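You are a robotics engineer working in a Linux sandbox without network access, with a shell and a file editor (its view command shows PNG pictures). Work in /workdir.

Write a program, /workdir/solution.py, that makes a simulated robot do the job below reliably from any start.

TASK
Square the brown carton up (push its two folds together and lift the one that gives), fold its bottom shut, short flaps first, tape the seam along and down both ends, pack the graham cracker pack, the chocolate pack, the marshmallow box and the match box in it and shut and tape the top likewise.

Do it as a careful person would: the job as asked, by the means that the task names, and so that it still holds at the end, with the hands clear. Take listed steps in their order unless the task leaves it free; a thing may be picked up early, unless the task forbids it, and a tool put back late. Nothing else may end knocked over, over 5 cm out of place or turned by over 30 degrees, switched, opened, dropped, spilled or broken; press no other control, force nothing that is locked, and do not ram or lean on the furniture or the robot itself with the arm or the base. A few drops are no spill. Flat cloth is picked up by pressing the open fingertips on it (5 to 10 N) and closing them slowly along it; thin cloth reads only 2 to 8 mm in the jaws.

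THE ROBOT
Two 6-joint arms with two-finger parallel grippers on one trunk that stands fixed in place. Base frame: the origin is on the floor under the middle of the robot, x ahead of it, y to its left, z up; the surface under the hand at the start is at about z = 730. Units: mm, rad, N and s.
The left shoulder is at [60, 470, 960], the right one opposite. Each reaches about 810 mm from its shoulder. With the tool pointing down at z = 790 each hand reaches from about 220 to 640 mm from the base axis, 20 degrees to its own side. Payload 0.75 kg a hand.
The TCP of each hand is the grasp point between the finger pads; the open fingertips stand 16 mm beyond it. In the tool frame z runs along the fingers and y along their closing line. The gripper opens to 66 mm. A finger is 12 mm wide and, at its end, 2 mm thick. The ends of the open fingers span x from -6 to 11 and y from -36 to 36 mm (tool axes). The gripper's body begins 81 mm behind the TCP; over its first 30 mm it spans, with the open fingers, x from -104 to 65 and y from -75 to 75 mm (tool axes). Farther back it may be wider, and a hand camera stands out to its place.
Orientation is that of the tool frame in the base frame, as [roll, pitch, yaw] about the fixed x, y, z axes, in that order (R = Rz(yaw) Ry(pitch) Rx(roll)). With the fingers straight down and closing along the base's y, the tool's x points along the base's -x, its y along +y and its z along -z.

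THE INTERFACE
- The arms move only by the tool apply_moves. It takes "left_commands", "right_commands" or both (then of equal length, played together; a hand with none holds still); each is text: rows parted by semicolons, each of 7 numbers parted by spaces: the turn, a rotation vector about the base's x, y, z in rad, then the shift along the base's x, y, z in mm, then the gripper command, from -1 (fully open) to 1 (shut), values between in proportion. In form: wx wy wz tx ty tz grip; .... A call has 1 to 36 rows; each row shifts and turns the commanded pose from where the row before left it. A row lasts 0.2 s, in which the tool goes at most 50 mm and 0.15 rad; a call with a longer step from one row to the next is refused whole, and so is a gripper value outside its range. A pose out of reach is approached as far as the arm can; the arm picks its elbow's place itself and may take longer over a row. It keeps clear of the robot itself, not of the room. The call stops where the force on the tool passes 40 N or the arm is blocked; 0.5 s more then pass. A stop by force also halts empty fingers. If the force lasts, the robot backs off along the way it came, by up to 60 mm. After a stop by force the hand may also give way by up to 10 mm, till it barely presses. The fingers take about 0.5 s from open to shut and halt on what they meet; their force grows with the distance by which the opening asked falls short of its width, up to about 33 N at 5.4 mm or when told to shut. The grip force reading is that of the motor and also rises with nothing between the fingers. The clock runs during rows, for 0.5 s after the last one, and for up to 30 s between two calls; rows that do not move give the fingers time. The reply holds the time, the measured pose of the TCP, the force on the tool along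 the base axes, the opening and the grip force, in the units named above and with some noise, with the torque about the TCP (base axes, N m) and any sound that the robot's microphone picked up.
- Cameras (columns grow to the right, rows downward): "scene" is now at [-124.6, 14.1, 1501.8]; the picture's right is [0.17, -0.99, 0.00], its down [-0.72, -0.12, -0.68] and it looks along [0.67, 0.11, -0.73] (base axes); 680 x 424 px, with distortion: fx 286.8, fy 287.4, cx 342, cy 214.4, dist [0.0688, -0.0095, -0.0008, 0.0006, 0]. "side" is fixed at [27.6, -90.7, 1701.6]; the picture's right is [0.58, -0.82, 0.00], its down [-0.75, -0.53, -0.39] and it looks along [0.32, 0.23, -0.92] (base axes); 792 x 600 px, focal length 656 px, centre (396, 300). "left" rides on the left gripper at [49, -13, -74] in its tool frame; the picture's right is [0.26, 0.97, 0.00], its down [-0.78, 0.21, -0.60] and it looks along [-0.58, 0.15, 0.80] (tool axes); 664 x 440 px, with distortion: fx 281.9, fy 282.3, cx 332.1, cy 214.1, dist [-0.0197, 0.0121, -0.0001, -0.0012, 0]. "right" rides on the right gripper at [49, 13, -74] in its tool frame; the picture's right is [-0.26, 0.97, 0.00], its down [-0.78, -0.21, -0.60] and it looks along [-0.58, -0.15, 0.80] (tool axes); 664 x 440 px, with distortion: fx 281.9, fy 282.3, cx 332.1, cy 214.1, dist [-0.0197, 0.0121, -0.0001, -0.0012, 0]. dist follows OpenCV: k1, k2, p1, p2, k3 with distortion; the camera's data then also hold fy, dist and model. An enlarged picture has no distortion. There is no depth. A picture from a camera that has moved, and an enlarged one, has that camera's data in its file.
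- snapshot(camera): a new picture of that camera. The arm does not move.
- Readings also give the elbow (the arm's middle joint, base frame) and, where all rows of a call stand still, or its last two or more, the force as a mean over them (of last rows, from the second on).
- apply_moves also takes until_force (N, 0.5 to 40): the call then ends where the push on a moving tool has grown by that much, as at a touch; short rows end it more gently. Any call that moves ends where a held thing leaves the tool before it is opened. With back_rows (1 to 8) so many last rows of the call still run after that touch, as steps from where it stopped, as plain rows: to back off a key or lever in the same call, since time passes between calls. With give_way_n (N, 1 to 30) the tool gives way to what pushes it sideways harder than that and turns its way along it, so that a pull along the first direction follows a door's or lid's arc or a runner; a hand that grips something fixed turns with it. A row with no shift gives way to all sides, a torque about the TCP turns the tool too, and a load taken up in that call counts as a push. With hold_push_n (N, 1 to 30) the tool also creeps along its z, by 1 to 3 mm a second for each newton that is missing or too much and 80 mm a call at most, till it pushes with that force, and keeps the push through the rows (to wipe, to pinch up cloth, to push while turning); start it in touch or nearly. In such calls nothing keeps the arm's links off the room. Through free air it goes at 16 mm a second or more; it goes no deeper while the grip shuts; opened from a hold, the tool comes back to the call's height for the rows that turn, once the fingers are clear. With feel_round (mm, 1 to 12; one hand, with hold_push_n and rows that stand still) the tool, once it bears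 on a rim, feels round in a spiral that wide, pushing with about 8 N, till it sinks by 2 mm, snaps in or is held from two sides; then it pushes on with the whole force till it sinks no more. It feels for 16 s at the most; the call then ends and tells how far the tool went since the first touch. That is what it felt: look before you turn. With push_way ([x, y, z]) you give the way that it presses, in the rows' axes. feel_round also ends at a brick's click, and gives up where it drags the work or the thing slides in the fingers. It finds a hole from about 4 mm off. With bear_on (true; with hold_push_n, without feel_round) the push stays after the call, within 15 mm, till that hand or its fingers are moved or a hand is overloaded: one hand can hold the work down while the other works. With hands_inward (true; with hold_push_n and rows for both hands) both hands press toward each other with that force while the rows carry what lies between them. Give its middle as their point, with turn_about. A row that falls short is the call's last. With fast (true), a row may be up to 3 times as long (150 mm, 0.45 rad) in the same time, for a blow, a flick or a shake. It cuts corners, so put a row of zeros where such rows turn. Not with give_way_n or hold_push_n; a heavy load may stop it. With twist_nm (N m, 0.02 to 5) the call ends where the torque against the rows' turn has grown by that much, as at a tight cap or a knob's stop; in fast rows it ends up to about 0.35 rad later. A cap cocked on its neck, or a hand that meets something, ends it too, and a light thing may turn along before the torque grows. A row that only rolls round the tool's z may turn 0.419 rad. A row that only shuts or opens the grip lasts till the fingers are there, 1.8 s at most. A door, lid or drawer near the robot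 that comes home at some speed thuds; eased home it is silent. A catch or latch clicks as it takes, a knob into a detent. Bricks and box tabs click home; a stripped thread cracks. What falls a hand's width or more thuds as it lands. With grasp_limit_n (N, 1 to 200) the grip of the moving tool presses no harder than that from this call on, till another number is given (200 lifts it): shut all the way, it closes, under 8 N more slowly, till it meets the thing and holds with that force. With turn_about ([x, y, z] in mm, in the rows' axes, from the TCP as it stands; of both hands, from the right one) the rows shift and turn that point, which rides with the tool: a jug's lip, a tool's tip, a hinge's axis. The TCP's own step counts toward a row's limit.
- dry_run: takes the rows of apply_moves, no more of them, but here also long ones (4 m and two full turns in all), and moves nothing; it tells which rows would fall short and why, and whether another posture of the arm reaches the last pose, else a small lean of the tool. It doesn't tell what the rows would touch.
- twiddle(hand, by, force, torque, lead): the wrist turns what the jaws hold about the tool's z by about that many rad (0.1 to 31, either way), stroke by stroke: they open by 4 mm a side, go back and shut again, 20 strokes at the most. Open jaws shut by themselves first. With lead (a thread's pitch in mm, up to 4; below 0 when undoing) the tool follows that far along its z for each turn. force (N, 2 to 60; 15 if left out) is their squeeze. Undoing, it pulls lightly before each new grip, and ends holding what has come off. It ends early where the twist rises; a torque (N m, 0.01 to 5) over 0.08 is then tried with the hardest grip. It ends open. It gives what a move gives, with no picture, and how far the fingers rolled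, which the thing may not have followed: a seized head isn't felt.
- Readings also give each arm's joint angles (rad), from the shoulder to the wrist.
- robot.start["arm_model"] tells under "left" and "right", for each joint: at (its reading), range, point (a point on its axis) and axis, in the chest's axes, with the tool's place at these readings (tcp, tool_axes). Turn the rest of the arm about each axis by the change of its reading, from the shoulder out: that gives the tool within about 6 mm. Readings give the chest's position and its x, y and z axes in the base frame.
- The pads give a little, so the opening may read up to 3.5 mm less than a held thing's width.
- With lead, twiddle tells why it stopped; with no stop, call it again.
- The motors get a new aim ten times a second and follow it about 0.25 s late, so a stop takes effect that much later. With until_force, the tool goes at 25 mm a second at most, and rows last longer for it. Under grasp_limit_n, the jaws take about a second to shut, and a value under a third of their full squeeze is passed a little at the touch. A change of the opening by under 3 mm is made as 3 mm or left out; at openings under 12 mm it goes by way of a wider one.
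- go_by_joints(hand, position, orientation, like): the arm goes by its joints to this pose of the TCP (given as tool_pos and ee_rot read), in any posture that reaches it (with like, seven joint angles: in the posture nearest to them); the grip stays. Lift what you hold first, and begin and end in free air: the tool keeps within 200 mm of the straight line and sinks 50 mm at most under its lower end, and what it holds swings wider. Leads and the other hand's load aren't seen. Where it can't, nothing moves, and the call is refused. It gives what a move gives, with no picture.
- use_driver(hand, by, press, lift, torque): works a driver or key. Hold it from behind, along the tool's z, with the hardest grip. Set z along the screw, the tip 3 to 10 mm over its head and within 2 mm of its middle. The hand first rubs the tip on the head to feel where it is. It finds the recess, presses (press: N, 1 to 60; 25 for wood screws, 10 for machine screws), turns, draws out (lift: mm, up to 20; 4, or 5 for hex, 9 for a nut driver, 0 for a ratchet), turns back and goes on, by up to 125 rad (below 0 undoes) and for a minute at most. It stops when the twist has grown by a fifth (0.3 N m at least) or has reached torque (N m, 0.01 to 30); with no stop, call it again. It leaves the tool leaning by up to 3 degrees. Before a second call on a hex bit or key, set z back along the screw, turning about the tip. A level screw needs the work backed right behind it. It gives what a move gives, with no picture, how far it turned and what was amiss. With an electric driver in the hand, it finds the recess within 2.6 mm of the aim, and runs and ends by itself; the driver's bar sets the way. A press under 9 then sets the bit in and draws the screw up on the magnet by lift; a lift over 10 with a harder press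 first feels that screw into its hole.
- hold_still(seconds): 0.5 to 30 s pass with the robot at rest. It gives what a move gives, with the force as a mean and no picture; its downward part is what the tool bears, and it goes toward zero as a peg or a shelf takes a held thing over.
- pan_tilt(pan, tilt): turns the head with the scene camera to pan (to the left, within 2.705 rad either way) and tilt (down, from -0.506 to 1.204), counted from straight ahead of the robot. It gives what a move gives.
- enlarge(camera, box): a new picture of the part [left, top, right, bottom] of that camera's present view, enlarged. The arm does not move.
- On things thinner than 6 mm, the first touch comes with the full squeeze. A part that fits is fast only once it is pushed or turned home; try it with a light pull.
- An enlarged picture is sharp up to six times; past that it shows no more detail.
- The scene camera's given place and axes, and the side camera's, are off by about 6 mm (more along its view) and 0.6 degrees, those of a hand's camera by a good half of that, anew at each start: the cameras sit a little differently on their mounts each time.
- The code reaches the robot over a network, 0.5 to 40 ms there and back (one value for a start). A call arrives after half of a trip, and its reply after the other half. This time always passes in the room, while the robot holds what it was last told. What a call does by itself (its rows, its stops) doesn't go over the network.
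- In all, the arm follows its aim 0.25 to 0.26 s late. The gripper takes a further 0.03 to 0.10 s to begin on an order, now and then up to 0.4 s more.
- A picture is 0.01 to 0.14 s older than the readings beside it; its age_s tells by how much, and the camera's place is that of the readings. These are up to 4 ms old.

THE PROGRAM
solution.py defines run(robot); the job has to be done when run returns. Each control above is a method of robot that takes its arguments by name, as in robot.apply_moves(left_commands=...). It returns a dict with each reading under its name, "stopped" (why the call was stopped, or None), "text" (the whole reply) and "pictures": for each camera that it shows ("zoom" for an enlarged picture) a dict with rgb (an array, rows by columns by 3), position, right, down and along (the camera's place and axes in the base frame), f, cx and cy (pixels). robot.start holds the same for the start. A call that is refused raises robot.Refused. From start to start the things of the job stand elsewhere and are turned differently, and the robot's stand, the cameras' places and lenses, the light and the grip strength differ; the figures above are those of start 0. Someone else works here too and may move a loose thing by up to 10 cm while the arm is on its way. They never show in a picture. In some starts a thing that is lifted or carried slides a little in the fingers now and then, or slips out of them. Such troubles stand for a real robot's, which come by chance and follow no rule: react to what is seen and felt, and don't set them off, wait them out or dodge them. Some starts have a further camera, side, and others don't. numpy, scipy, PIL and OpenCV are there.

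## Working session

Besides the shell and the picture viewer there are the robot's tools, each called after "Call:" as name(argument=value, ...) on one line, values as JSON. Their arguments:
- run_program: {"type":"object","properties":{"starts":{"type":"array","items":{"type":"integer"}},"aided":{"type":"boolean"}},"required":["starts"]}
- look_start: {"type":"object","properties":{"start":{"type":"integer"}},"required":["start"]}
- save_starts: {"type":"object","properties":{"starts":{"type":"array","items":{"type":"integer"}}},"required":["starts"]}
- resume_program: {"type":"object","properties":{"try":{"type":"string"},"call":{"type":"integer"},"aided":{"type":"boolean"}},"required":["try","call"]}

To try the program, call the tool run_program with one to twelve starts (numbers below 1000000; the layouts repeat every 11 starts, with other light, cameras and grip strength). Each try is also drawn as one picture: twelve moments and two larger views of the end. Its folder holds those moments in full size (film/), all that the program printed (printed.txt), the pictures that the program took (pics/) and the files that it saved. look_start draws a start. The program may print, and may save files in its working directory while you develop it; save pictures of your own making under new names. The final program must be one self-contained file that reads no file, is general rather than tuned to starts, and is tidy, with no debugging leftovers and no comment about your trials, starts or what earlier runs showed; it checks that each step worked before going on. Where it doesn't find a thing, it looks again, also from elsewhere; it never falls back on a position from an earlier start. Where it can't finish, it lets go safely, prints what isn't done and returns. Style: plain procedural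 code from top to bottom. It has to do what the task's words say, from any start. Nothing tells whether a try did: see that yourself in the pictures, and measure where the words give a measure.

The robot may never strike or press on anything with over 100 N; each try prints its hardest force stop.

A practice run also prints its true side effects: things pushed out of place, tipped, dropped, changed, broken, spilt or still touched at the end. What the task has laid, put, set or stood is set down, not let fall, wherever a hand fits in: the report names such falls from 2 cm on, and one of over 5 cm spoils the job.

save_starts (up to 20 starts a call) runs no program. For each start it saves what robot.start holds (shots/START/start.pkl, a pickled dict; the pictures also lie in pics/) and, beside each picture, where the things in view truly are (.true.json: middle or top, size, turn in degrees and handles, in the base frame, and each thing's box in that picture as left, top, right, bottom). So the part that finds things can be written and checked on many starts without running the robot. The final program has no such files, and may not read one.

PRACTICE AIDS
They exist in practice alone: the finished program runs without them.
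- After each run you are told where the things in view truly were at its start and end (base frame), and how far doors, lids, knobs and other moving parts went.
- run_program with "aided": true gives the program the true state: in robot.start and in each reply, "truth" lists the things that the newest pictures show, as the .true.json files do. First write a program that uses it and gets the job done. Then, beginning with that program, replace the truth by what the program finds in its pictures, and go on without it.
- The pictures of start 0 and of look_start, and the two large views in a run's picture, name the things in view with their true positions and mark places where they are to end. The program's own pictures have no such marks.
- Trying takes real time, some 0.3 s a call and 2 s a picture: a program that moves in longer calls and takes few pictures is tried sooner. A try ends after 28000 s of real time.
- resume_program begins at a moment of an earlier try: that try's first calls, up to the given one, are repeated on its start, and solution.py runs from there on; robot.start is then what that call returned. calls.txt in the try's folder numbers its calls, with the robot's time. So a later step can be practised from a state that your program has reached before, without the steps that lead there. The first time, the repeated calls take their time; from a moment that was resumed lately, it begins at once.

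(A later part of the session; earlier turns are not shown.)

```bash
cd /workdir && ls runs/121_start115 runs/121_start115/film; ls runs/121_start115/pics | tail -20; wc -l src/*.py; cat dev/final.py
```

```text
runs/121_start115:
calls.txt
cp_fold_flaps.pkl
cp_fold_flaps2.pkl
cp_make_room.pkl
cp_pack.pkl
cp_square.pkl
cp_stand_up.pkl
cp_survey.pkl
cp_tape_seam.pkl
cp_tape_seam2.pkl
cp_tidy_up.pkl
cp_turn_over.pkl
film
film.png
log.txt
pics
printed.txt
solution.py
views.pkl

runs/121_start115/film:
00_0s.png
01_73s.png
02_136s.png
03_265s.png
04_519s.png
05_663s.png
06_910s.png
07_1127s.png
08_1335s.png
09_1628s.png
10_1675s.png
11_1808s.png
931_zoom.json
931_zoom.png
949_zoom.json
949_zoom.png
950_zoom.json
950_zoom.png
961_zoom.json
961_zoom.png
965_zoom.json
965_zoom.png
981_zoom.json
981_zoom.png
982_zoom.json
982_zoom.png
991_scene.json
991_scene.png
997_zoom.json
997_zoom.png
998_zoom.json
998_zoom.png
  110 src/1kin.py
  314 src/2core.py
  243 src/3see.py
  116 src/4survey.py
  244 src/5things.py
  170 src/6square.py
  198 src/7flaps.py
  149 src/8aretrieve.py
  214 src/8btape.py
  119 src/8cturn.py
   84 src/8dpack.py
   27 src/8erun.py
   79 src/9dev.py
 2067 total
#!/usr/bin/env python3
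# writes the solution without the development statements
import glob,re,ast,sys
src=''.join(open(f).read() for f in sorted(glob.glob('/workdir/src/*.py')) if '9dev' not in f)
DEV=('note','rep','dlook','gunlog')
out=''.join(l for l in src.splitlines(True) if not re.match(r'\s*(%s)\('%'|'.join(DEV),l))
tree=ast.parse(out)
names={n.id for n in ast.walk(tree) if isinstance(n,ast.Name)}
print('dev names left:',names&{*DEV,'where','tr','true_box','true_tube','open'})
import builtins
defined={n.name for n in ast.walk(tree) if isinstance(n,(ast.FunctionDef,ast.ClassDef))}|{n.id for n in ast.walk(tree) if isinstance(n,ast.Name) and isinstance(n.ctx,ast.Store)}|{a.arg for n in ast.walk(tree) if isinstance(n,ast.arguments) for a in n.args+[x for x in (n.vararg,n.kwarg) if x]}|{'cv2','np','least_squares','Rotation','trouble'}
print('undefined:',names-defined-set(dir(builtins)))
loaded={n.id for n in ast.walk(tree) if isinstance(n,ast.Name) and isinstance(n.ctx,ast.Load)}
print('unused globals:',[x for n in tree.body for x in ([n.name] if hasattr(n,'name') else [m.id for m in ast.walk(n) if isinstance(m,ast.Name) and isinstance(m.ctx,ast.Store)]) if x not in loaded and x!='run'])
for f in tree.body:
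    if isinstance(f,ast.FunctionDef):
        N=[n for n in ast.walk(f) if isinstance(n,ast.Name)]; u={n.id for n in N if isinstance(n.ctx,ast.Store)}-{n.id for n in N if isinstance(n.ctx,ast.Load)}-{'_'}
        if u: print('unused in',f.name,u)
open(sys.argv[1] if len(sys.argv)>1 else '/workdir/solution.py','w').write(out); print(out.count('\n'),'lines, longest',max(map(len,out.split('\n'))))
```

View /workdir/runs/121_start115/film.png

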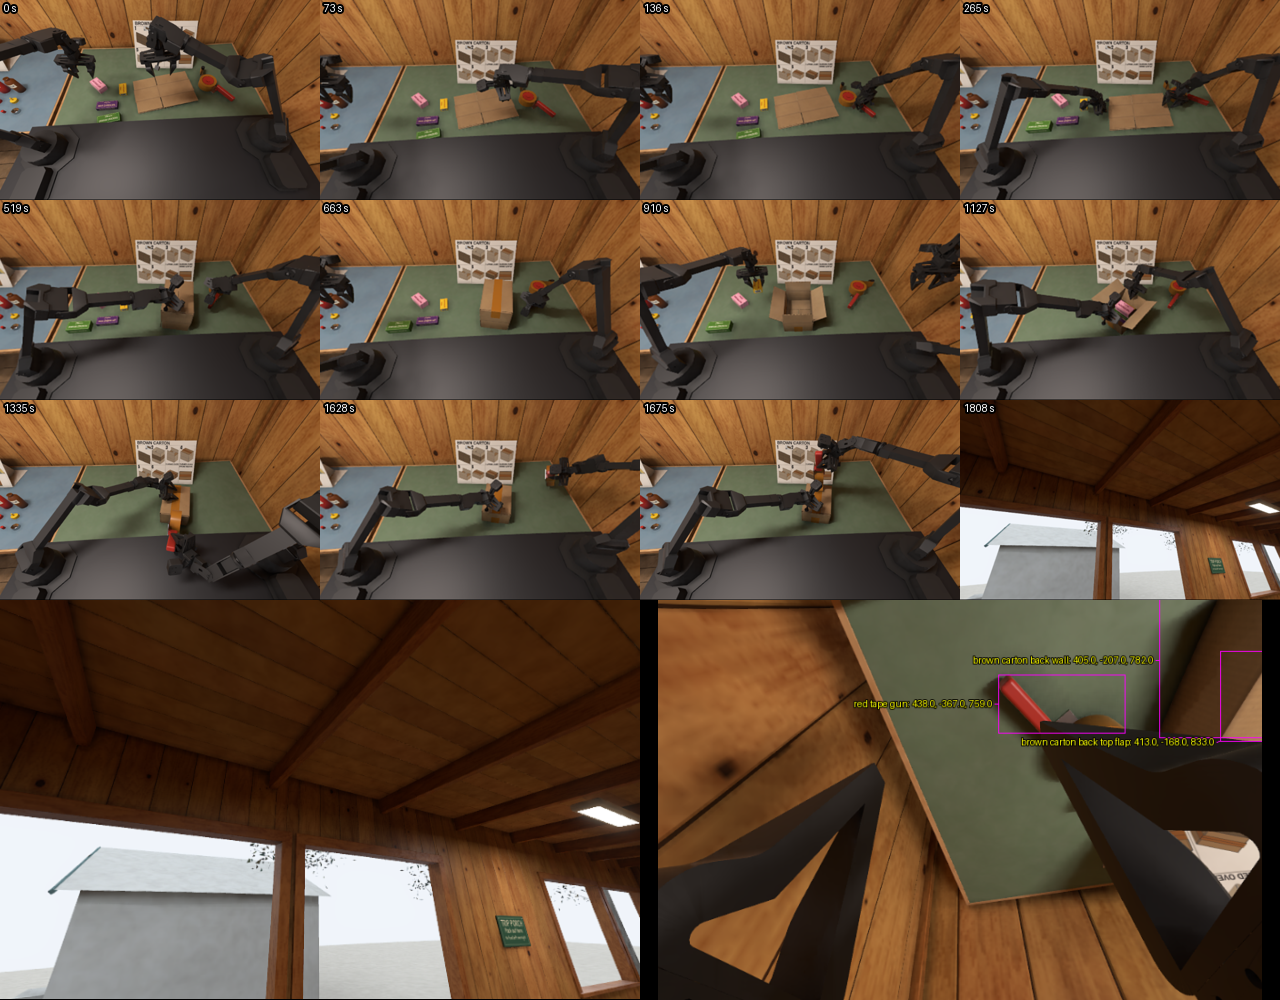

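```bash
cd /workdir && cat src/9dev.py src/8erun.py src/8btape.py
```

```text
# ---- dev only
import builtins, pickle, time, base64, traceback, zlib
np.set_printoptions(precision=1, suppress=True, linewidth=220)
TRUTH={}; CALLS=[0]; HEARD=[]
def note(*a):
    with open('log.txt','a') as f: builtins.print(*[round(float(x),1) if isinstance(x,(float,np.floating)) else x for x in a],file=f)
class Counting:
    def __init__(s,r): s.r=r; s.start=r.start; s.Refused=r.Refused
    def __getattr__(s,n):
        def f(**k):
            CALLS[0]+=1; r=getattr(s.r,n)(**k)
            if r.get('pictures'):
                state['now']={t['name']:t for t in r.get('truth',[])}; TRUTH.update(state['now'])
                rd={k:v for k,v in state['reading'].items() if k not in('pictures','text','truth')}
                with open('views.pkl','ab') as f: pickle.dump((CALLS[0],k.get('camera'),rd,state['now'],dict(joint_offset),dict(mount_error),state.get('held')),f)
            for l in r.get('text','').split('\n'):
                if l.startswith('heard'): HEARD.append(l[7:40])
            return r
        return f
def where(e): return ' < '.join(f'{f.name}:{f.lineno}' for f in traceback.extract_tb(e.__traceback__)[:0:-1])
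def rep(tag='',*hands):
    note(tag,*[f"{h[0]} tip{tip(h)} err{tip(h)-aim(h)[0]} F{np.round(force(h))} gap{gap(h):.1f}" for h in hands or HANDS],*HEARD); HEARD.clear()
def qs(*hands): note('  q',*[np.round(joints(h),2).tolist() for h in hands or HANDS])
def brief(tag=''):
    o=[]
    for n,t in state.get('now',{}).items():
        n=n.replace('brown carton','')
        if n=='': o.append(f"C{[int(v) for v in t['centre']]} yaw{t['yaw']:g} tilt{t['tilt']:g}")
        elif 'now' in t and (abs(t['now'])>2 or 'wall' in n) and 'back wall' not in n and not ('right wall' in n and 'brown carton left wall' in state['now']): o.append(f"{''.join(w[0] for w in n.split())}={t['now']:.0f}")
    note('   T',tag,' '.join(o),*HEARD); HEARD.clear()
def tr(name):
    t=next((t for n,t in TRUTH.items() if name in n and ('centre' in t or 'top' in t)),None); return t and (t.get('centre',t.get('top')),t.get('yaw'),t.get('tilt'))
def true_tube():
    t=TRUTH.get('brown carton'); w=state.get('now',{}).get('brown carton left wall') or state.get('now',{}).get('brown carton right wall')
    return t and np.r_[placed(-115*X,(*t['centre'][:2],t['yaw']))[:2],t['yaw'],w['now'] if w else -1,t['tilt']]
def true_box():
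    t=state.get('now',{}).get('brown carton inside') or next(({'top':list(np.round(placed(-81.7*Y*np.sign((turn(Z,c['yaw'])@Y)@(vec(*c['centre'])-placed(0*Z,state['box']))),(*c['centre'][:2],c['yaw'])))),'yaw':c['yaw']} for c in [state.get('now',{}).get('brown carton')] if c and 'box' in state),None); f=[(''.join(w[0] for w in n.split()[2:]),round(x['now'])) for n,x in state.get('now',{}).items() if 'now' in x and (abs(x['now'])>2 and 'flap' in n or n.endswith('left wall') or n.endswith('right wall'))]
    return t and f"{np.array(t['top'][:2])} {(t['yaw']+90)%180-90:.0f} "+' '.join(f'{a}={b}' for a,b in sorted(f))
def true_gun():
    t=next((t for n,t in state.get('now',{}).items() if n.endswith('tape gun') and 'handles' in t),None)
    if not t: return None
    G0=tip_pose('right')[1]@state['held'][1].T; c=vec(*t['centre']); d=vec(*t['handles'][0])-c
    def res(v):
        G=rotation(v)@G0
        return np.r_[G@vec(-94,-18,0)-d,1.0*(np.degrees(np.arccos(G[2,2]))-t['tilt']),np.hypot(*G[:2,0])*(np.degrees(wrap(np.arctan2(G[1,0],G[0,0])-np.radians(t['yaw'])))),v*2]
    G=rotation(least_squares(res,np.zeros(3)).x)@G0
    return c+G@(ROLLER-29*Z),G
def gunlog(tag,look=True):
    if look: state['robot'].snapshot(camera='scene')
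    g=true_gun() if look else None; s,w=box_axes(); p,R=tip_pose('right'); G=R@state['held'][1].T; ro=p+G@(ROLLER-state['held'][0])
    B=on_box(0,0,2)
    f=lambda r,G:'%.0f %.0f %.0f p%.0f'%((r-B)@s,(r-B)@w,(r-B)[2],np.degrees(np.arctan2(-G[2,0],G[:,0]@s)))
    note('   ',tag,'read',f(ro,G),'true',g and f(*g),'tq %.2f'%(state['reading']['right_ft_torque']@w),'gap',gap('right'),*HEARD); HEARD.clear()
def dlook(P=(400,-60,830),w=700,tag=''):
    v=scene_view(vec(*P),w); brief(tag); return v
def checkpoint(name):
    d={k:v for k,v in state.items() if k not in('robot','reading','scene','now','view')}
    if 'scene' in state: d['scene']=dict(state['scene'],hsv=None,rgb=np.zeros(state['scene']['rgb'].shape[:2],bool))
    pickle.dump((CALLS[0],d,joint_offset,mount_error,TRUTH),open(f'cp_{name}.pkl','wb'))
def run(robot):
    robot=Counting(robot); TRUTH.update({t['name']:t for t in robot.start.get('truth',[])})
    if RESUME:
        CALLS[0],d,jo,me,T=pickle.loads(zlib.decompress(base64.b64decode(RESUME))); state.update(d,robot=robot,reading=robot.start); state.setdefault('rips',0); state.setdefault('track',0); state.setdefault('edge',230); isinstance(state.get('long'),dict) and state.update(long=(lambda a:90 if a>60 else -56 if a<-30 else 0)(state['long']['left']),short=87*(state['long']['left']>60)); joint_offset.update(jo); mount_error.update(me); TRUTH.update(T)
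    else: begin(robot)
    try:
        for name in STEPS:
            t=time.time(); note('==',name,'call',CALLS[0],'t',state['reading']['t']); eval(name if '(' in name else name+'()'); checkpoint(''.join(c for c in name.replace('insist','') if c.isalnum() or c=='_')+'2'*('(*' in name))
        note('== end call',CALLS[0],'t',state['reading']['t'])
    except Exception as e:
        note('FAILED',repr(e),' < '.join(f'{f.name}:{f.lineno}' for f in traceback.extract_tb(e.__traceback__)[:0:-1]))
        try: dlook(w=900,tag='failed')
        except Exception: pass
    if BYE: robot.pan_tilt(pan=2.6,tilt=-0.4)
def LOOK(): rep('   mv'); dlook((400,-60,850),700)
def gun_truth():
    for n,t in state.get('now',{}).items():
        if n.endswith('tape gun') and 'handles' in t: return t['centre'],t['yaw'],t['tilt'],t['handles'][0]


# ---------------------------------------------------------------- the job

def tidy_up():
    withdraw(*HANDS)
    if 'gun home' in state:
        bring_gun(state['gun home'])


def run(robot):
    job = [('taking stock', survey), ('making room', make_room), ('squaring the carton up', lambda: insist(square)),
           ('standing it up', lambda: insist(stand_up)), ('folding the bottom shut', lambda: insist(fold_flaps)),
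           ('taping the bottom', tape_seam), ('turning it over', turn_over), ('packing it', pack),
           ('folding the top shut', lambda: insist(fold_flaps)), ('taping the top', tape_seam)]
    begin(robot)
    try:
        while job:
            job[0][1]()
            del job[0]
        print('The carton is packed, shut and taped.')
    except (Trouble, robot.Refused) as trouble:
        print('Stopped, as %s. Not done: %s.' % (trouble, ', '.join(name for name, _ in job)))
    try:
        tidy_up()
    except (Trouble, robot.Refused) as trouble:
        print('Not done: putting the tape gun back, as %s.' % trouble)


# ---------------------------------------------------------------- taping

END = LENGTH / 2 + BOARD
GUN_AT_HAND = vec(510, -425, -40)


def gun_attitude(yaw, pitch, roll=90):
    return turn(Z, yaw) @ turn(Y, pitch) @ turn(X, roll)


def wielding(roller, attitude):
    """The right hand's pose that puts the gun's roller at a place."""
    place, R = state['held']
    return roller + attitude @ (place - ROLLER), attitude @ R


def rolling(along, height, pitch, aside=0):
    """The right hand's pose with the roller at a place along the seam, and at a height above the shut flaps."""
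    return wielding(on_box(along, aside + state['track'], 2 + height), gun_attitude(state['box'][2], pitch))


def on_nose(pose):
    """Poses that roll the gun up from lying at a pose till it leans on its roller, and carry it to the carton's side."""
    poses = []
    for part in np.linspace(0, 1, 11):
        attitude = gun_attitude(pose[2], 48 * part ** 0.7, 70 * part ** 1.5)
        height = ROLLER[2] * abs(attitude[2, 2]) + 12 * np.hypot(*attitude[2, :2])
        poses.append(wielding(placed(np.r_[ROLLER[:2], height], pose), attitude))
    beside = on_box(END + 25, -180, 2 + UPENDED - state['rim'])
    return poses + [wielding(vec(530, -380, TABLE + 55), gun_attitude(-12, 48, 70)), wielding(beside, gun_attitude(-8, 50, 80))]


def lift_gun(pose):
    pose = take('right', GUN, pose, WORK_GRIP, 22, FULL_SQUEEZE)
    note('   gun', pose, tr('tape gun'))
    over = rolling(END + 15, max(40, UPENDED - state['rim']), 80, -80)
    need(go('right', on_nose(pose) + [over], step=15), 'the tape gun slipped')


def lay_gun():
    p, R = aim('right')
    state.update(held=WORK_GRIP, track=0)
    roller = p + R @ state['held'][1].T @ (ROLLER - state['held'][0])
    poses = on_nose(GUN_AT_HAND)
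    if 15 < gap('right') < 30:
        last = np.argmin([np.linalg.norm(place - p) + 200 * np.linalg.norm(attitude - R) for place, attitude in poses])
        if roller[1] > -320:
            go('right', raised((p, R), max(0, on_box(0, 0, 25)[2] - roller[2])))
            last = -1
        go('right', poses[last::-1], step=15)
    withdraw('right')


def sight_gun():
    """Hold the gun over the far end, and see where the carton stands; returns how far the gun has swung in the fingers."""
    need(any(go('right', rolling(END + out, 40, 80), step=12) for out in (5, 15)), 'the tape gun does not come up')
    settle('right', within=2)
    p, R = tip_pose('right')
    view = scene_view(p - 110 * Z, 400)
    band = np.array([[[x, -40, z] for x in range(30, 130, 5)] for z in (-3, 0, 9, 13, 45, 49, 58, 61)], float)

    def match(grip):
        hue, saturation, _ = sample(view, 'hsv', p + (band - grip[0]) @ grip[1] @ R.T).T
        rows = (saturation * (np.abs(hue - 30) < 15)).mean(axis=0)
        return rows[2:6].mean() - rows[[0, 1, 6, 7]].mean()

    swings = np.arange(-14, 14.1, 0.25)
    grips = [(WORK_GRIP[0], turn(Y, swung) @ WORK_GRIP[1]) for swung in swings]
    scores = np.convolve([match(grip) for grip in grips], np.ones(7) / 7, 'same')
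    note('   swung', swings[np.argmax(scores)], 'score', round(100 * scores.max()))
    need(scores.max() > 0.15 and gap('right') > 15, 'the tape gun is not in the hand as it should be')
    state['held'] = grips[np.argmax(scores)]
    find_box()
    gunlog('sighted', False)
    return swings[np.argmax(scores)]


def hold_box(along):
    """Press the carton down with the left hand, behind or before its middle."""
    lean, skew = (42, 40) if along < 0 else (55, 80)
    travel('left', holding_down(along, 70, 0, lean, skew))
    go('left', holding_down(along, 5, 0, lean, skew))
    go('left', holding_down(along, -22, 0, lean, skew), step=6)
    rep('   holding', 'left')


def release_box():
    if not parked('left'):
        shift('left', 70 * Z)
        park('left')


def press_roller(poses, twist):
    """Go through poses till the tape is heard to take or the gun bears a twist; returns the number of the last one."""
    rips = state['rips']
    for k, pose in enumerate(poses):
        need(go('right', pose, step=4), 'the tape gun ran into something')
        if state['rips'] > rips or state['reading']['right_ft_torque'] @ box_axes()[1] / twist > 1:
            break
    gunlog('press %d' % k, False)
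    return k


def tape_far_end(more):
    go('right', [rolling(END + 24, 25, 85), rolling(END + 22, -52, 85)], step=8)
    settle('right', within=2)
    depth = 4 * press_roller([rolling(END - 4 * k, -52, 85) for k in range(11)], -0.7) + 4 + more
    go('right', [rolling(END - depth, height, 85) for height in (-52, -4)], step=4)
    gunlog('up')
    go('right', [rolling(END + 20, -8, 80), rolling(END + 20, 25, 76)], step=8)


def tape_top(more):
    """Roll along the seam; returns how much higher than expected the hand is when the roller bears on the flaps."""
    def at(along, height):
        return rolling(along, height, 72.5 + along / 15)

    rips = state['rips']
    go('right', at(END - 22, 26), step=8)
    settle('right', within=1.5)
    need(creep({'right': -Z}, 36, give=6, step=3), 'the roller does not find the carton')
    level = 22 + (aim('right')[0] - at(END - 22, 26)[0])[2]
    height = level + 1 - more
    gunlog('down %.0f' % height, False)
    go('right', [at(END - 13, height), at(END - 75, height)], step=4)
    gunlog('top')
    state['tacked'] |= state['rips'] > rips
    need(state['tacked'], 'the tape does not take on the flaps')
    release_box()
    find_box()
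    go('right', at(-END - 3, height + 2), step=4)
    gunlog('top')
    go('right', at(-END - 3, 25), step=8)
    return level


def tape_near_end(more, level):
    pitch, onward = (22, 6) if state['rim'] == UPENDED else (26, 3)

    def at(depth, height):
        return rolling(-END - 12 + depth, level + height + 0.9 * depth, pitch)

    go('right', [rolling(-END - 30, 25, 45), rolling(-END - 30, 0, pitch)], step=8)
    hold_box(30)
    go('right', rolling(-END - 22, level - 14, pitch), step=4)
    settle('right', within=2)
    depth = 3 * press_roller([at(3 * k, -14) for k in range(10)], 1.1) + onward + more
    go('right', [at(depth, -14), at(depth, -50)], step=4)
    gunlog('down')
    go('right', [rolling(-END - 30, level - 45, pitch + 3), rolling(-END - 30, 0, 35)], step=6)
    go('right', [rolling(-END - 30, 60, 45), rolling(-END - 30, 60, 60, -120)], step=12)


def bare(view, places):
    """Whether a stretch of the seam is no redder than the card beside it; places are given along it and above the shut flaps."""
    points = np.array([[[on_box(along, middle + aside, 2 + height) for aside in range(-9, 10, 2)] for along, height in places]
                       for middle in (-40, 0, 40)])
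    colours = np.log(10. + sample(view, 'rgb', points))
    right, seam, left = np.median(colours[..., 0] - colours[..., 1], axis=2)
    contrast = seam - np.maximum(left, right)
    note('   tape', np.round(100 * contrast).astype(int))
    return bool(np.any(np.convolve(contrast < 0.022, np.ones(3), 'valid') == 3))


def untaped():
    """Which of the far end, the top and the near end still lack tape."""
    find_box()
    view = scene_view(on_box(-20, 0, 0), 450)
    top = bare(view, [(along, 0) for along in np.arange(-END + 5, END - 4, 4)])
    near = bare(view, [(-END, -depth) for depth in range(6, 56, 4)])
    view = view_from('right', [on_box(END + 100, aside, 110) for aside in (-80, -110, -140)], on_box(END, 0, -30))
    need(view, 'the far end cannot be seen')
    return bare(view, [(END, -depth) for depth in range(6, 56, 4)]), top, near


def lay_strip(pose, more, track, slant):
    """Take the gun from where it lies, and run it up the far end, along the seam and down the near end.

    It goes `more` mm deeper and `track` mm to the left: on the far end `slant` mm more so, on the near end that much less."""
    state.update(held=WORK_GRIP, track=track)
    try:
        lift_gun(pose)
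        go('left', holding_down(-45, -22), step=6)
        # Pressed on an end, the gun gives sideways, and the more so the more it sags in the fingers.
        slant += 3.5 - 1.1 * np.clip(sight_gun(), -5, 2)
        state['track'] = track + slant
        tape_far_end(more / 2)
        state['track'] = track
        sight_gun()
        level = tape_top(more)
        state['track'] = track - slant
        tape_near_end(more, np.clip(level, -7, 6))
        release_box()
    finally:
        lay_gun()


def tape_seam():
    for way in ((0, 0, 0), (2, 0, 6), (3, 6, 0), (3, -6, 0), (5, 0, 11), (6, 0, 0), (4, 0, -7)):
        pose = bring_gun(GUN_AT_HAND)
        try:
            if state['tacked']:
                release_box()
                find_box()
                hold_box(-45)
            lay_strip(pose, *way)
            need(not any(untaped()), 'a part of the seam is bare')
            return
        except Trouble as trouble:
            note('   TROUBLE', repr(trouble), where(trouble)); dlook(w=900, tag='trouble')
            print('Taping again, as %s.' % trouble)
    raise Trouble('the tape does not take all along the seam')
```

```bash
cd /workdir && ls runs/121_start115/pics | sort -n | tail -24; grep -n -E "BARE|bare|cover|gunlog|TROUBLE" runs/121_start115/log.txt | cut -c1-220 | tail -40
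```

```text
1103_zoom.json
1103_zoom.png
1118_scene.json
1118_scene.png
1121_zoom.json
1121_zoom.png
1124_scene.json
1124_scene.png
1138_scene.json
1138_scene.png
1150_zoom.json
1150_zoom.png
1151_zoom.json
1151_zoom.png
1153_zoom.json
1153_zoom.png
1156_zoom.json
1156_zoom.png
1163_zoom.json
1163_zoom.png
1167_zoom.json
1167_zoom.png
1186_zoom.json
1186_zoom.png
199:   TROUBLE Trouble('a part of the seam is bare') need:126
232:   TROUBLE Trouble('a part of the seam is bare') need:126
```

```bash
cd /workdir && sed -n 165,275p runs/121_start115/log.txt | cut -c1-200; ls runs/121_start115/pics | grep png | sort -n | tail -45 | tr '\n' ' '
```

```text
   bent l tip[307.9  18.3 799. ] err[ 7.6 -7.8  8.6] F[  8. -11.   1.] gap0.0 r tip[428.7 -91.3 797.1] err[-9.7 12.9  6.7] F[-14.   0.   7.] gap0.0
   box scene [369.3 -38.9 -43.3] [0.5 0.5 0.2] [237, 237] 442 0 true [368. -37.] -44 btf=-55
   pinched r tip[ 284.7 -128.4  859. ] err[-1.3 -1.1 -0.8] F[3. 4. 0.] gap2.5
   box scene [ 402.9 -114.6  -11.5] [0.5 0.5 0.2] [224, 224] 480 0 true [ 402. -113.] -12 btf=-54
   box scene [ 402.8 -115.   -11.3] [0.5 0.6 0.3] [205, 205] 457 0 true [ 402. -113.] -12 bbf=90 btf=-54 fbf=90 ftf=-54 ltf=86 rbf=90 rtf=87 rw=90
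   30 l tip[431.4 -68.4 884.5] err[ 4.2  1.8 -1. ] F[-4.  8.  2.] gap0.0 r tip[ 409.2 -168.   883. ] err[ 1.1 -3.  -2.4] F[-6. -7.  2.] gap0.0
   90 l tip[ 423.6 -102.9  842.3] err[ 2.1 -4.4  9.2] F[-4.  5.  6.] gap0.0 r tip[ 417.7 -133.4  841.2] err[3.9 3.3 8.2] F[-4. -2.  9.] gap0.0
   held l tip[ 359.6 -113.9  838.6] err[ 0.8 -8.3 19.1] F[-5.  8. 17.] gap66.0
   T held C[420, -33, 782] yaw-11 tilt90 ltf=90 ftf=90 btf=90 lw=90 lbf=90 rtf=90 fbf=90 bbf=90 rbf=90
== tape_seam(*[]) call 756 t 1212.9
   locate scene red [ 525.2 -421.   -39.2] [0.6 0.4 0.2] 331 [88.  0.  0.]
   locate right red [ 514.9 -424.3  -39.9] [0.2 0.2 0.1] 485 [74.  1.  0.]
   locate right red [ 513.2 -424.4  -40.1] [0.3 0.2 0.1] 531 [69.  3.  0.]
   took r tip[ 455.5 -399.9  744.8] err[-0.2 -0.4 -0.2] F[1. 2. 0.] gap21.6
   gun [ 513.2 -424.4  -40.1] ([520.0, -416.0, 759.0], -40.0, 0)
   swung -2.8 score 37
   box scene [ 403.7 -117.   -10.5] [0.7 0.5 0.3] [145, 145] 421 0 true [ 404. -114.] -11 bbf=90 btf=90 fbf=90 ftf=90 lbf=90 ltf=90 lw=90 rtf=90
    sighted read 121 11 38 p80 true None tq 0.16 gap 21.6
    press 3 read 123 -0 -54 p83 true None tq -0.65 gap 21.9 rip
    up read 118 -4 -12 p83 true 131 -1 -11 p80 tq -0.87 gap 21.9 snap, rip, snap, rip, rip
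   swung -4.0 score 35
   box scene [ 404.2 -117.2  -10.7] [0.7 0.5 0.3] [158, 158] 420 0 true [ 404. -114.] -11 bbf=90 btf=90 fbf=90 ftf=90 lbf=90 ltf=90 lw=90 rtf=90
    sighted read 122 5 40 p80 true None tq 0.10 gap 21.6
    down -1 read 101 8 11 p79 true None tq 0.15 gap 21.6 rip
    top read 53 4 11 p74 true 53 -3 12 p74 tq -0.19 gap 21.6 rip, rip, rip
   box scene [ 403.9 -116.8  -10.7] [0.6 0.4 0.3] [164, 164] 369 1 true [ 404. -114.] -11 bbf=90 btf=90 fbf=90 ftf=90 ltf=90 lw=90 rtf=90 rw=90
    top read -109 5 10 p62 true -101 -8 13 p60 tq -0.76 gap 21.9 rip, rip, rip, rip, rip rip, rip, rip
   holding l tip[ 435.6 -131.4  839.5] err[ 2.2 -9.  22. ] F[-4.  6. 13.] gap66.0
    press 7 read -122 -3 -6 p28 true None tq 1.12 gap 23.0
    down read -116 -1 -38 p27 true -126 -12 -56 p34 tq 1.05 gap 23.0
   box scene [ 409.5 -118.4  -10.8] [0.6 0.4 0.3] [174, 174] 479 0 true [ 410. -116.] -11 btf=90
   tape [24 22 22 22 21 22 21 24 22 22 22 22 21 23 20 21 22 22 22 22 22 21 21 22 23 21 21 22 21 23 23 23 21 22 22 21 22 21 23 21 21 21 22 22 23 21 21 23 21 23 22 22 23 23 22 22 34]
   tape [ 4  1  0  0  0 -1 -1  0 -2 -1 -1  6 17]
   tape [15 15 18 16 13 19 13 18 17 16 16 16 17]
   TROUBLE Trouble('a part of the seam is bare') need:126
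   T trouble C[426, -36, 782] yaw-11 tilt90 btf=90 snap
   locate scene red [ 526.7 -422.1  -39.1] [0.5 0.4 0.2] 335 [87.  1.  0.]
   locate right red [ 516.6 -426.   -39.3] [0.3 0.3 0.2] 471 [90.  0.  0.]
   locate right red [ 513.6 -425.4  -40.2] [0.4 0.3 0.2] 469 [92.  0.  0.]
   took r tip[ 456.6 -400.3  743.8] err[0.4 0.1 0.8] F[-6. -2.  3.] gap21.6
   gun [ 513.6 -425.4  -40.2] ([522.0, -418.0, 759.0], -40.0, 0)
   locate scene red [ 523.7 -422.   -38.5] [0.5 0.4 0.2] 337 [86.  1.  0.]
   box scene [ 409.4 -118.4  -10.8] [0.6 0.4 0.3] [184, 184] 492 1 true [ 410. -116.] -11 btf=90
   holding l tip[ 367.2 -118.8  838.7] err[ 1.9 -8.7 21.2] F[-3.  5. 15.] gap65.8
   locate right red [ 512.7 -426.4  -39.4] [0.2 0.2 0.1] 468 [71.  1.  0.]
   locate right red [ 513.6 -426.   -39.2] [0.2 0.1 0.1] 580 [70.  1.  0.]
   took r tip[ 455.6 -402.3  746.4] err[-0.1 -0.3  1.4] F[ 2.  1. -0.] gap21.6
   gun [ 513.6 -426.   -39.2] ([519.0, -418.0, 759.0], -39.0, 0)
   swung -2.2 score 37
   box scene [ 413.  -124.2  -10.9] [0.7 0.5 0.3] [151, 151] 414 0 true [ 412. -121.] -11 bbf=90 btf=90 fbf=90 ftf=90 lbf=90 ltf=90 lw=90 rtf=90
    sighted read 119 12 39 p80 true None tq 0.07 gap 21.6
    press 3 read 122 5 -54 p83 true None tq -0.70 gap 21.9 rip
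    up read 117 1 -13 p83 true 128 2 -9 p80 tq -0.94 gap 22.1 rip, rip
   swung -4.2 score 35
   box scene [ 412.9 -124.3  -10.8] [0.7 0.5 0.3] [151, 150] 421 0 true [ 412. -121.] -11 bbf=90 btf=90 fbf=90 ftf=90 lbf=90 ltf=90 lw=90 rtf=90
    sighted read 122 7 39 p80 true None tq 0.08 gap 21.6
    down -3 read 99 6 9 p78 true None tq 0.24 gap 21.6 rip
    top read 53 3 9 p73 true 55 -3 12 p73 tq -0.25 gap 21.6 rip, rip, rip
   box scene [ 412.4 -123.5  -10.9] [0.6 0.4 0.3] [149, 149] 344 1 true [ 412. -121.] -12 bbf=90 btf=90 fbf=90 ftf=90 ltf=90 lw=90 rtf=90 rw=90
    top read -110 5 8 p62 true -103 -5 11 p60 tq -0.62 gap 21.9 rip, rip, rip, rip, rip rip, rip, rip
   holding l tip[ 443.9 -138.6  839.4] err[ 2.  -9.5 21.9] F[-5.  5. 11.] gap66.0
    press 7 read -121 -9 -6 p28 true None tq 1.11 gap 22.8
    down read -115 -6 -39 p28 true -124 -13 -54 p34 tq 1.24 gap 23.0
   box scene [ 418.8 -124.8  -10.9] [0.6 0.5 0.3] [174, 174] 498 1 true [ 419. -122.] -12 btf=90
   tape [25 24 21 22 23 21 22 22 22 22 21 22 22 21 23 24 23 22 21 21 20 22 22 22 22 21 22 22 21 21 22 22 21 22 22 22 21 22 22 23 22 22 21 22 22 22 23 22 22 22 22 21 22 21 21 21 26]
   tape [ 2  0  0  0 -3 -1 -1 -2  1  0 -1  4 18]
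   tape [14 14 15 15 17 16 14 16 15 17 15 15 17]
   TROUBLE Trouble('a part of the seam is bare') need:126
   T trouble C[435, -42, 782] yaw-12 tilt90 btf=90 snap
   locate scene red [ 525.  -420.8  -39.3] [0.5 0.4 0.2] 342 [87.  1.  0.]
   box scene [ 418.7 -124.8  -10.9] [0.6 0.4 0.3] [186, 186] 493 0 true [ 419. -122.] -12 btf=90
   holding l tip[ 377.6 -124.1  838.6] err[ 3.1 -7.9 21.1] F[-4.  5. 16.] gap65.8
   locate right red [ 515.  -424.4  -40.1] [0.2 0.2 0.1] 481 [72.  2.  0.]
   locate right red [ 514.4 -424.9  -40.1] [0.2 0.1 0.1] 585 [71.  1.  0.]
   took r tip[ 458.  -400.   744.3] err[ 1.1 -0.  -0.7] F[-2. -1.  2.] gap21.6
   gun [ 514.4 -424.9  -40.1] ([520.0, -416.0, 759.0], -40.0, 0)
   swung -2.5 score 41
   box scene [ 421.2 -130.2  -10.9] [0.6 0.5 0.3] [156, 156] 397 0 true [ 421. -127.] -12 bbf=90 btf=90 fbf=90 ftf=90 lbf=90 ltf=90 lw=90 rtf=90
    sighted read 119 20 38 p80 true None tq 0.11 gap 21.6
    press 4 read 121 3 -55 p82 true None tq -0.70 gap 21.9 rip
    up read 115 1 -12 p83 true 128 4 -9 p79 tq -0.92 gap 22.1 rip, rip
   swung -4.8 score 39
   box scene [ 421.2 -130.   -11.1] [0.6 0.5 0.3] [153, 153] 417 0 true [ 421. -127.] -12 bbf=90 btf=90 fbf=90 ftf=90 lbf=90 ltf=90 lw=90 rtf=90
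    sighted read 123 15 39 p80 true None tq 0.29 gap 21.6
    down -4 read 98 15 9 p79 true None tq 0.17 gap 21.6 rip
    top read 54 11 10 p73 true 55 0 13 p74 tq -0.27 gap 21.6 rip, rip, rip
   box scene [ 421.1 -129.6  -11. ] [0.6 0.5 0.3] [150, 150] 366 0 true [ 421. -127.] -12 bbf=90 btf=90 fbf=90 ftf=90 ltf=90 lw=90 rtf=90 rw=90
    top read -107 9 8 p62 true -98 -4 12 p59 tq -0.87 gap 21.9 rip, rip, rip, rip, rip rip, rip, rip
   holding l tip[ 453.5 -143.8  839.4] err[ 2.9 -8.5 21.9] F[-6.  6. 11.] gap66.0
    press 3 read -131 3 -15 p27 true None tq 0.88 gap 22.1 rip
    down read -125 4 -47 p28 true -131 2 -64 p33 tq 1.19 gap 22.5 rip, snap, rip
   box scene [ 420.9 -129.6  -11. ] [0.6 0.4 0.3] [180, 180] 485 0 true [ 421. -127.] -12 btf=90
   tape [23 23 22 22 22 23 22 23 23 21 22 22 22 21 21 22 22 23 23 22 21 21 22 21 22 20 23 22 23 22 22 21 23 22 21 21 22 23 20 22 23 22 23 21 20 23 23 22 21 22 22 22 21 19 21 22 37]
   tape [16 19 20 20 20 18 18 20 18 19 18 19 18]
   tape [15 13 14 17 15 16 13 15 13 15 14 17 18]
== tidy_up call 1095 t 1769.3
   locate scene red [ 528.3 -423.9  -39.3] [0.5 0.5 0.2] 328 [88.  1.  0.]
   locate right red [ 518.3 -427.6  -39.6] [0.3 0.3 0.2] 463 [89.  1.  0.]
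   locate right red [ 518.1 -427.   -39.7] [0.3 0.3 0.2] 496 [91.  1.  0.]
   took r tip[ 459.9 -402.7  742.9] err[-0.6 -0.2 -0.1] F[ 4.  1. -1.] gap21.6 snap
   gun [ 518.1 -427.   -39.7] ([524.0, -419.0, 759.0], -40.0, 0)
   locate scene red [ 440.  -369.6   35.4] [0.4 0.3 0.3] 419 [85.  1.  0.]
== end call 1127 t 1804.8
900_scene.png 912_zoom.png 913_zoom.png 915_zoom.png 917_zoom.png 918_zoom.png 924_zoom.png 931_zoom.png 949_zoom.png 950_zoom.png 961_zoom.png 965_zoom.png 981_zoom.png 982_zoom.png 991_scene.png 997_zoom.png 998_zoom.png 1010_scene.png 1013_zoom.png 1016_scene.png 1034_scene.png 1046_zoom.png 1047_zoom.png 1049_zoom.png 1051_zoom.png 1052_zoom.png 1053_zoom.png 1062_zoom.png 1065_zoom.png 1085_zoom.png 1086_zoom.png 1096_scene.png 1102_zoom.png 1103_zoom.png 1118_scene.png 1121_zoom.png 1124_scene.png 1138_scene.png 1150_zoom.png 1151_zoom.png 1153_zoom.png 1156_zoom.png 1163_zoom.png 1167_zoom.png 1186_zoom.png 
```

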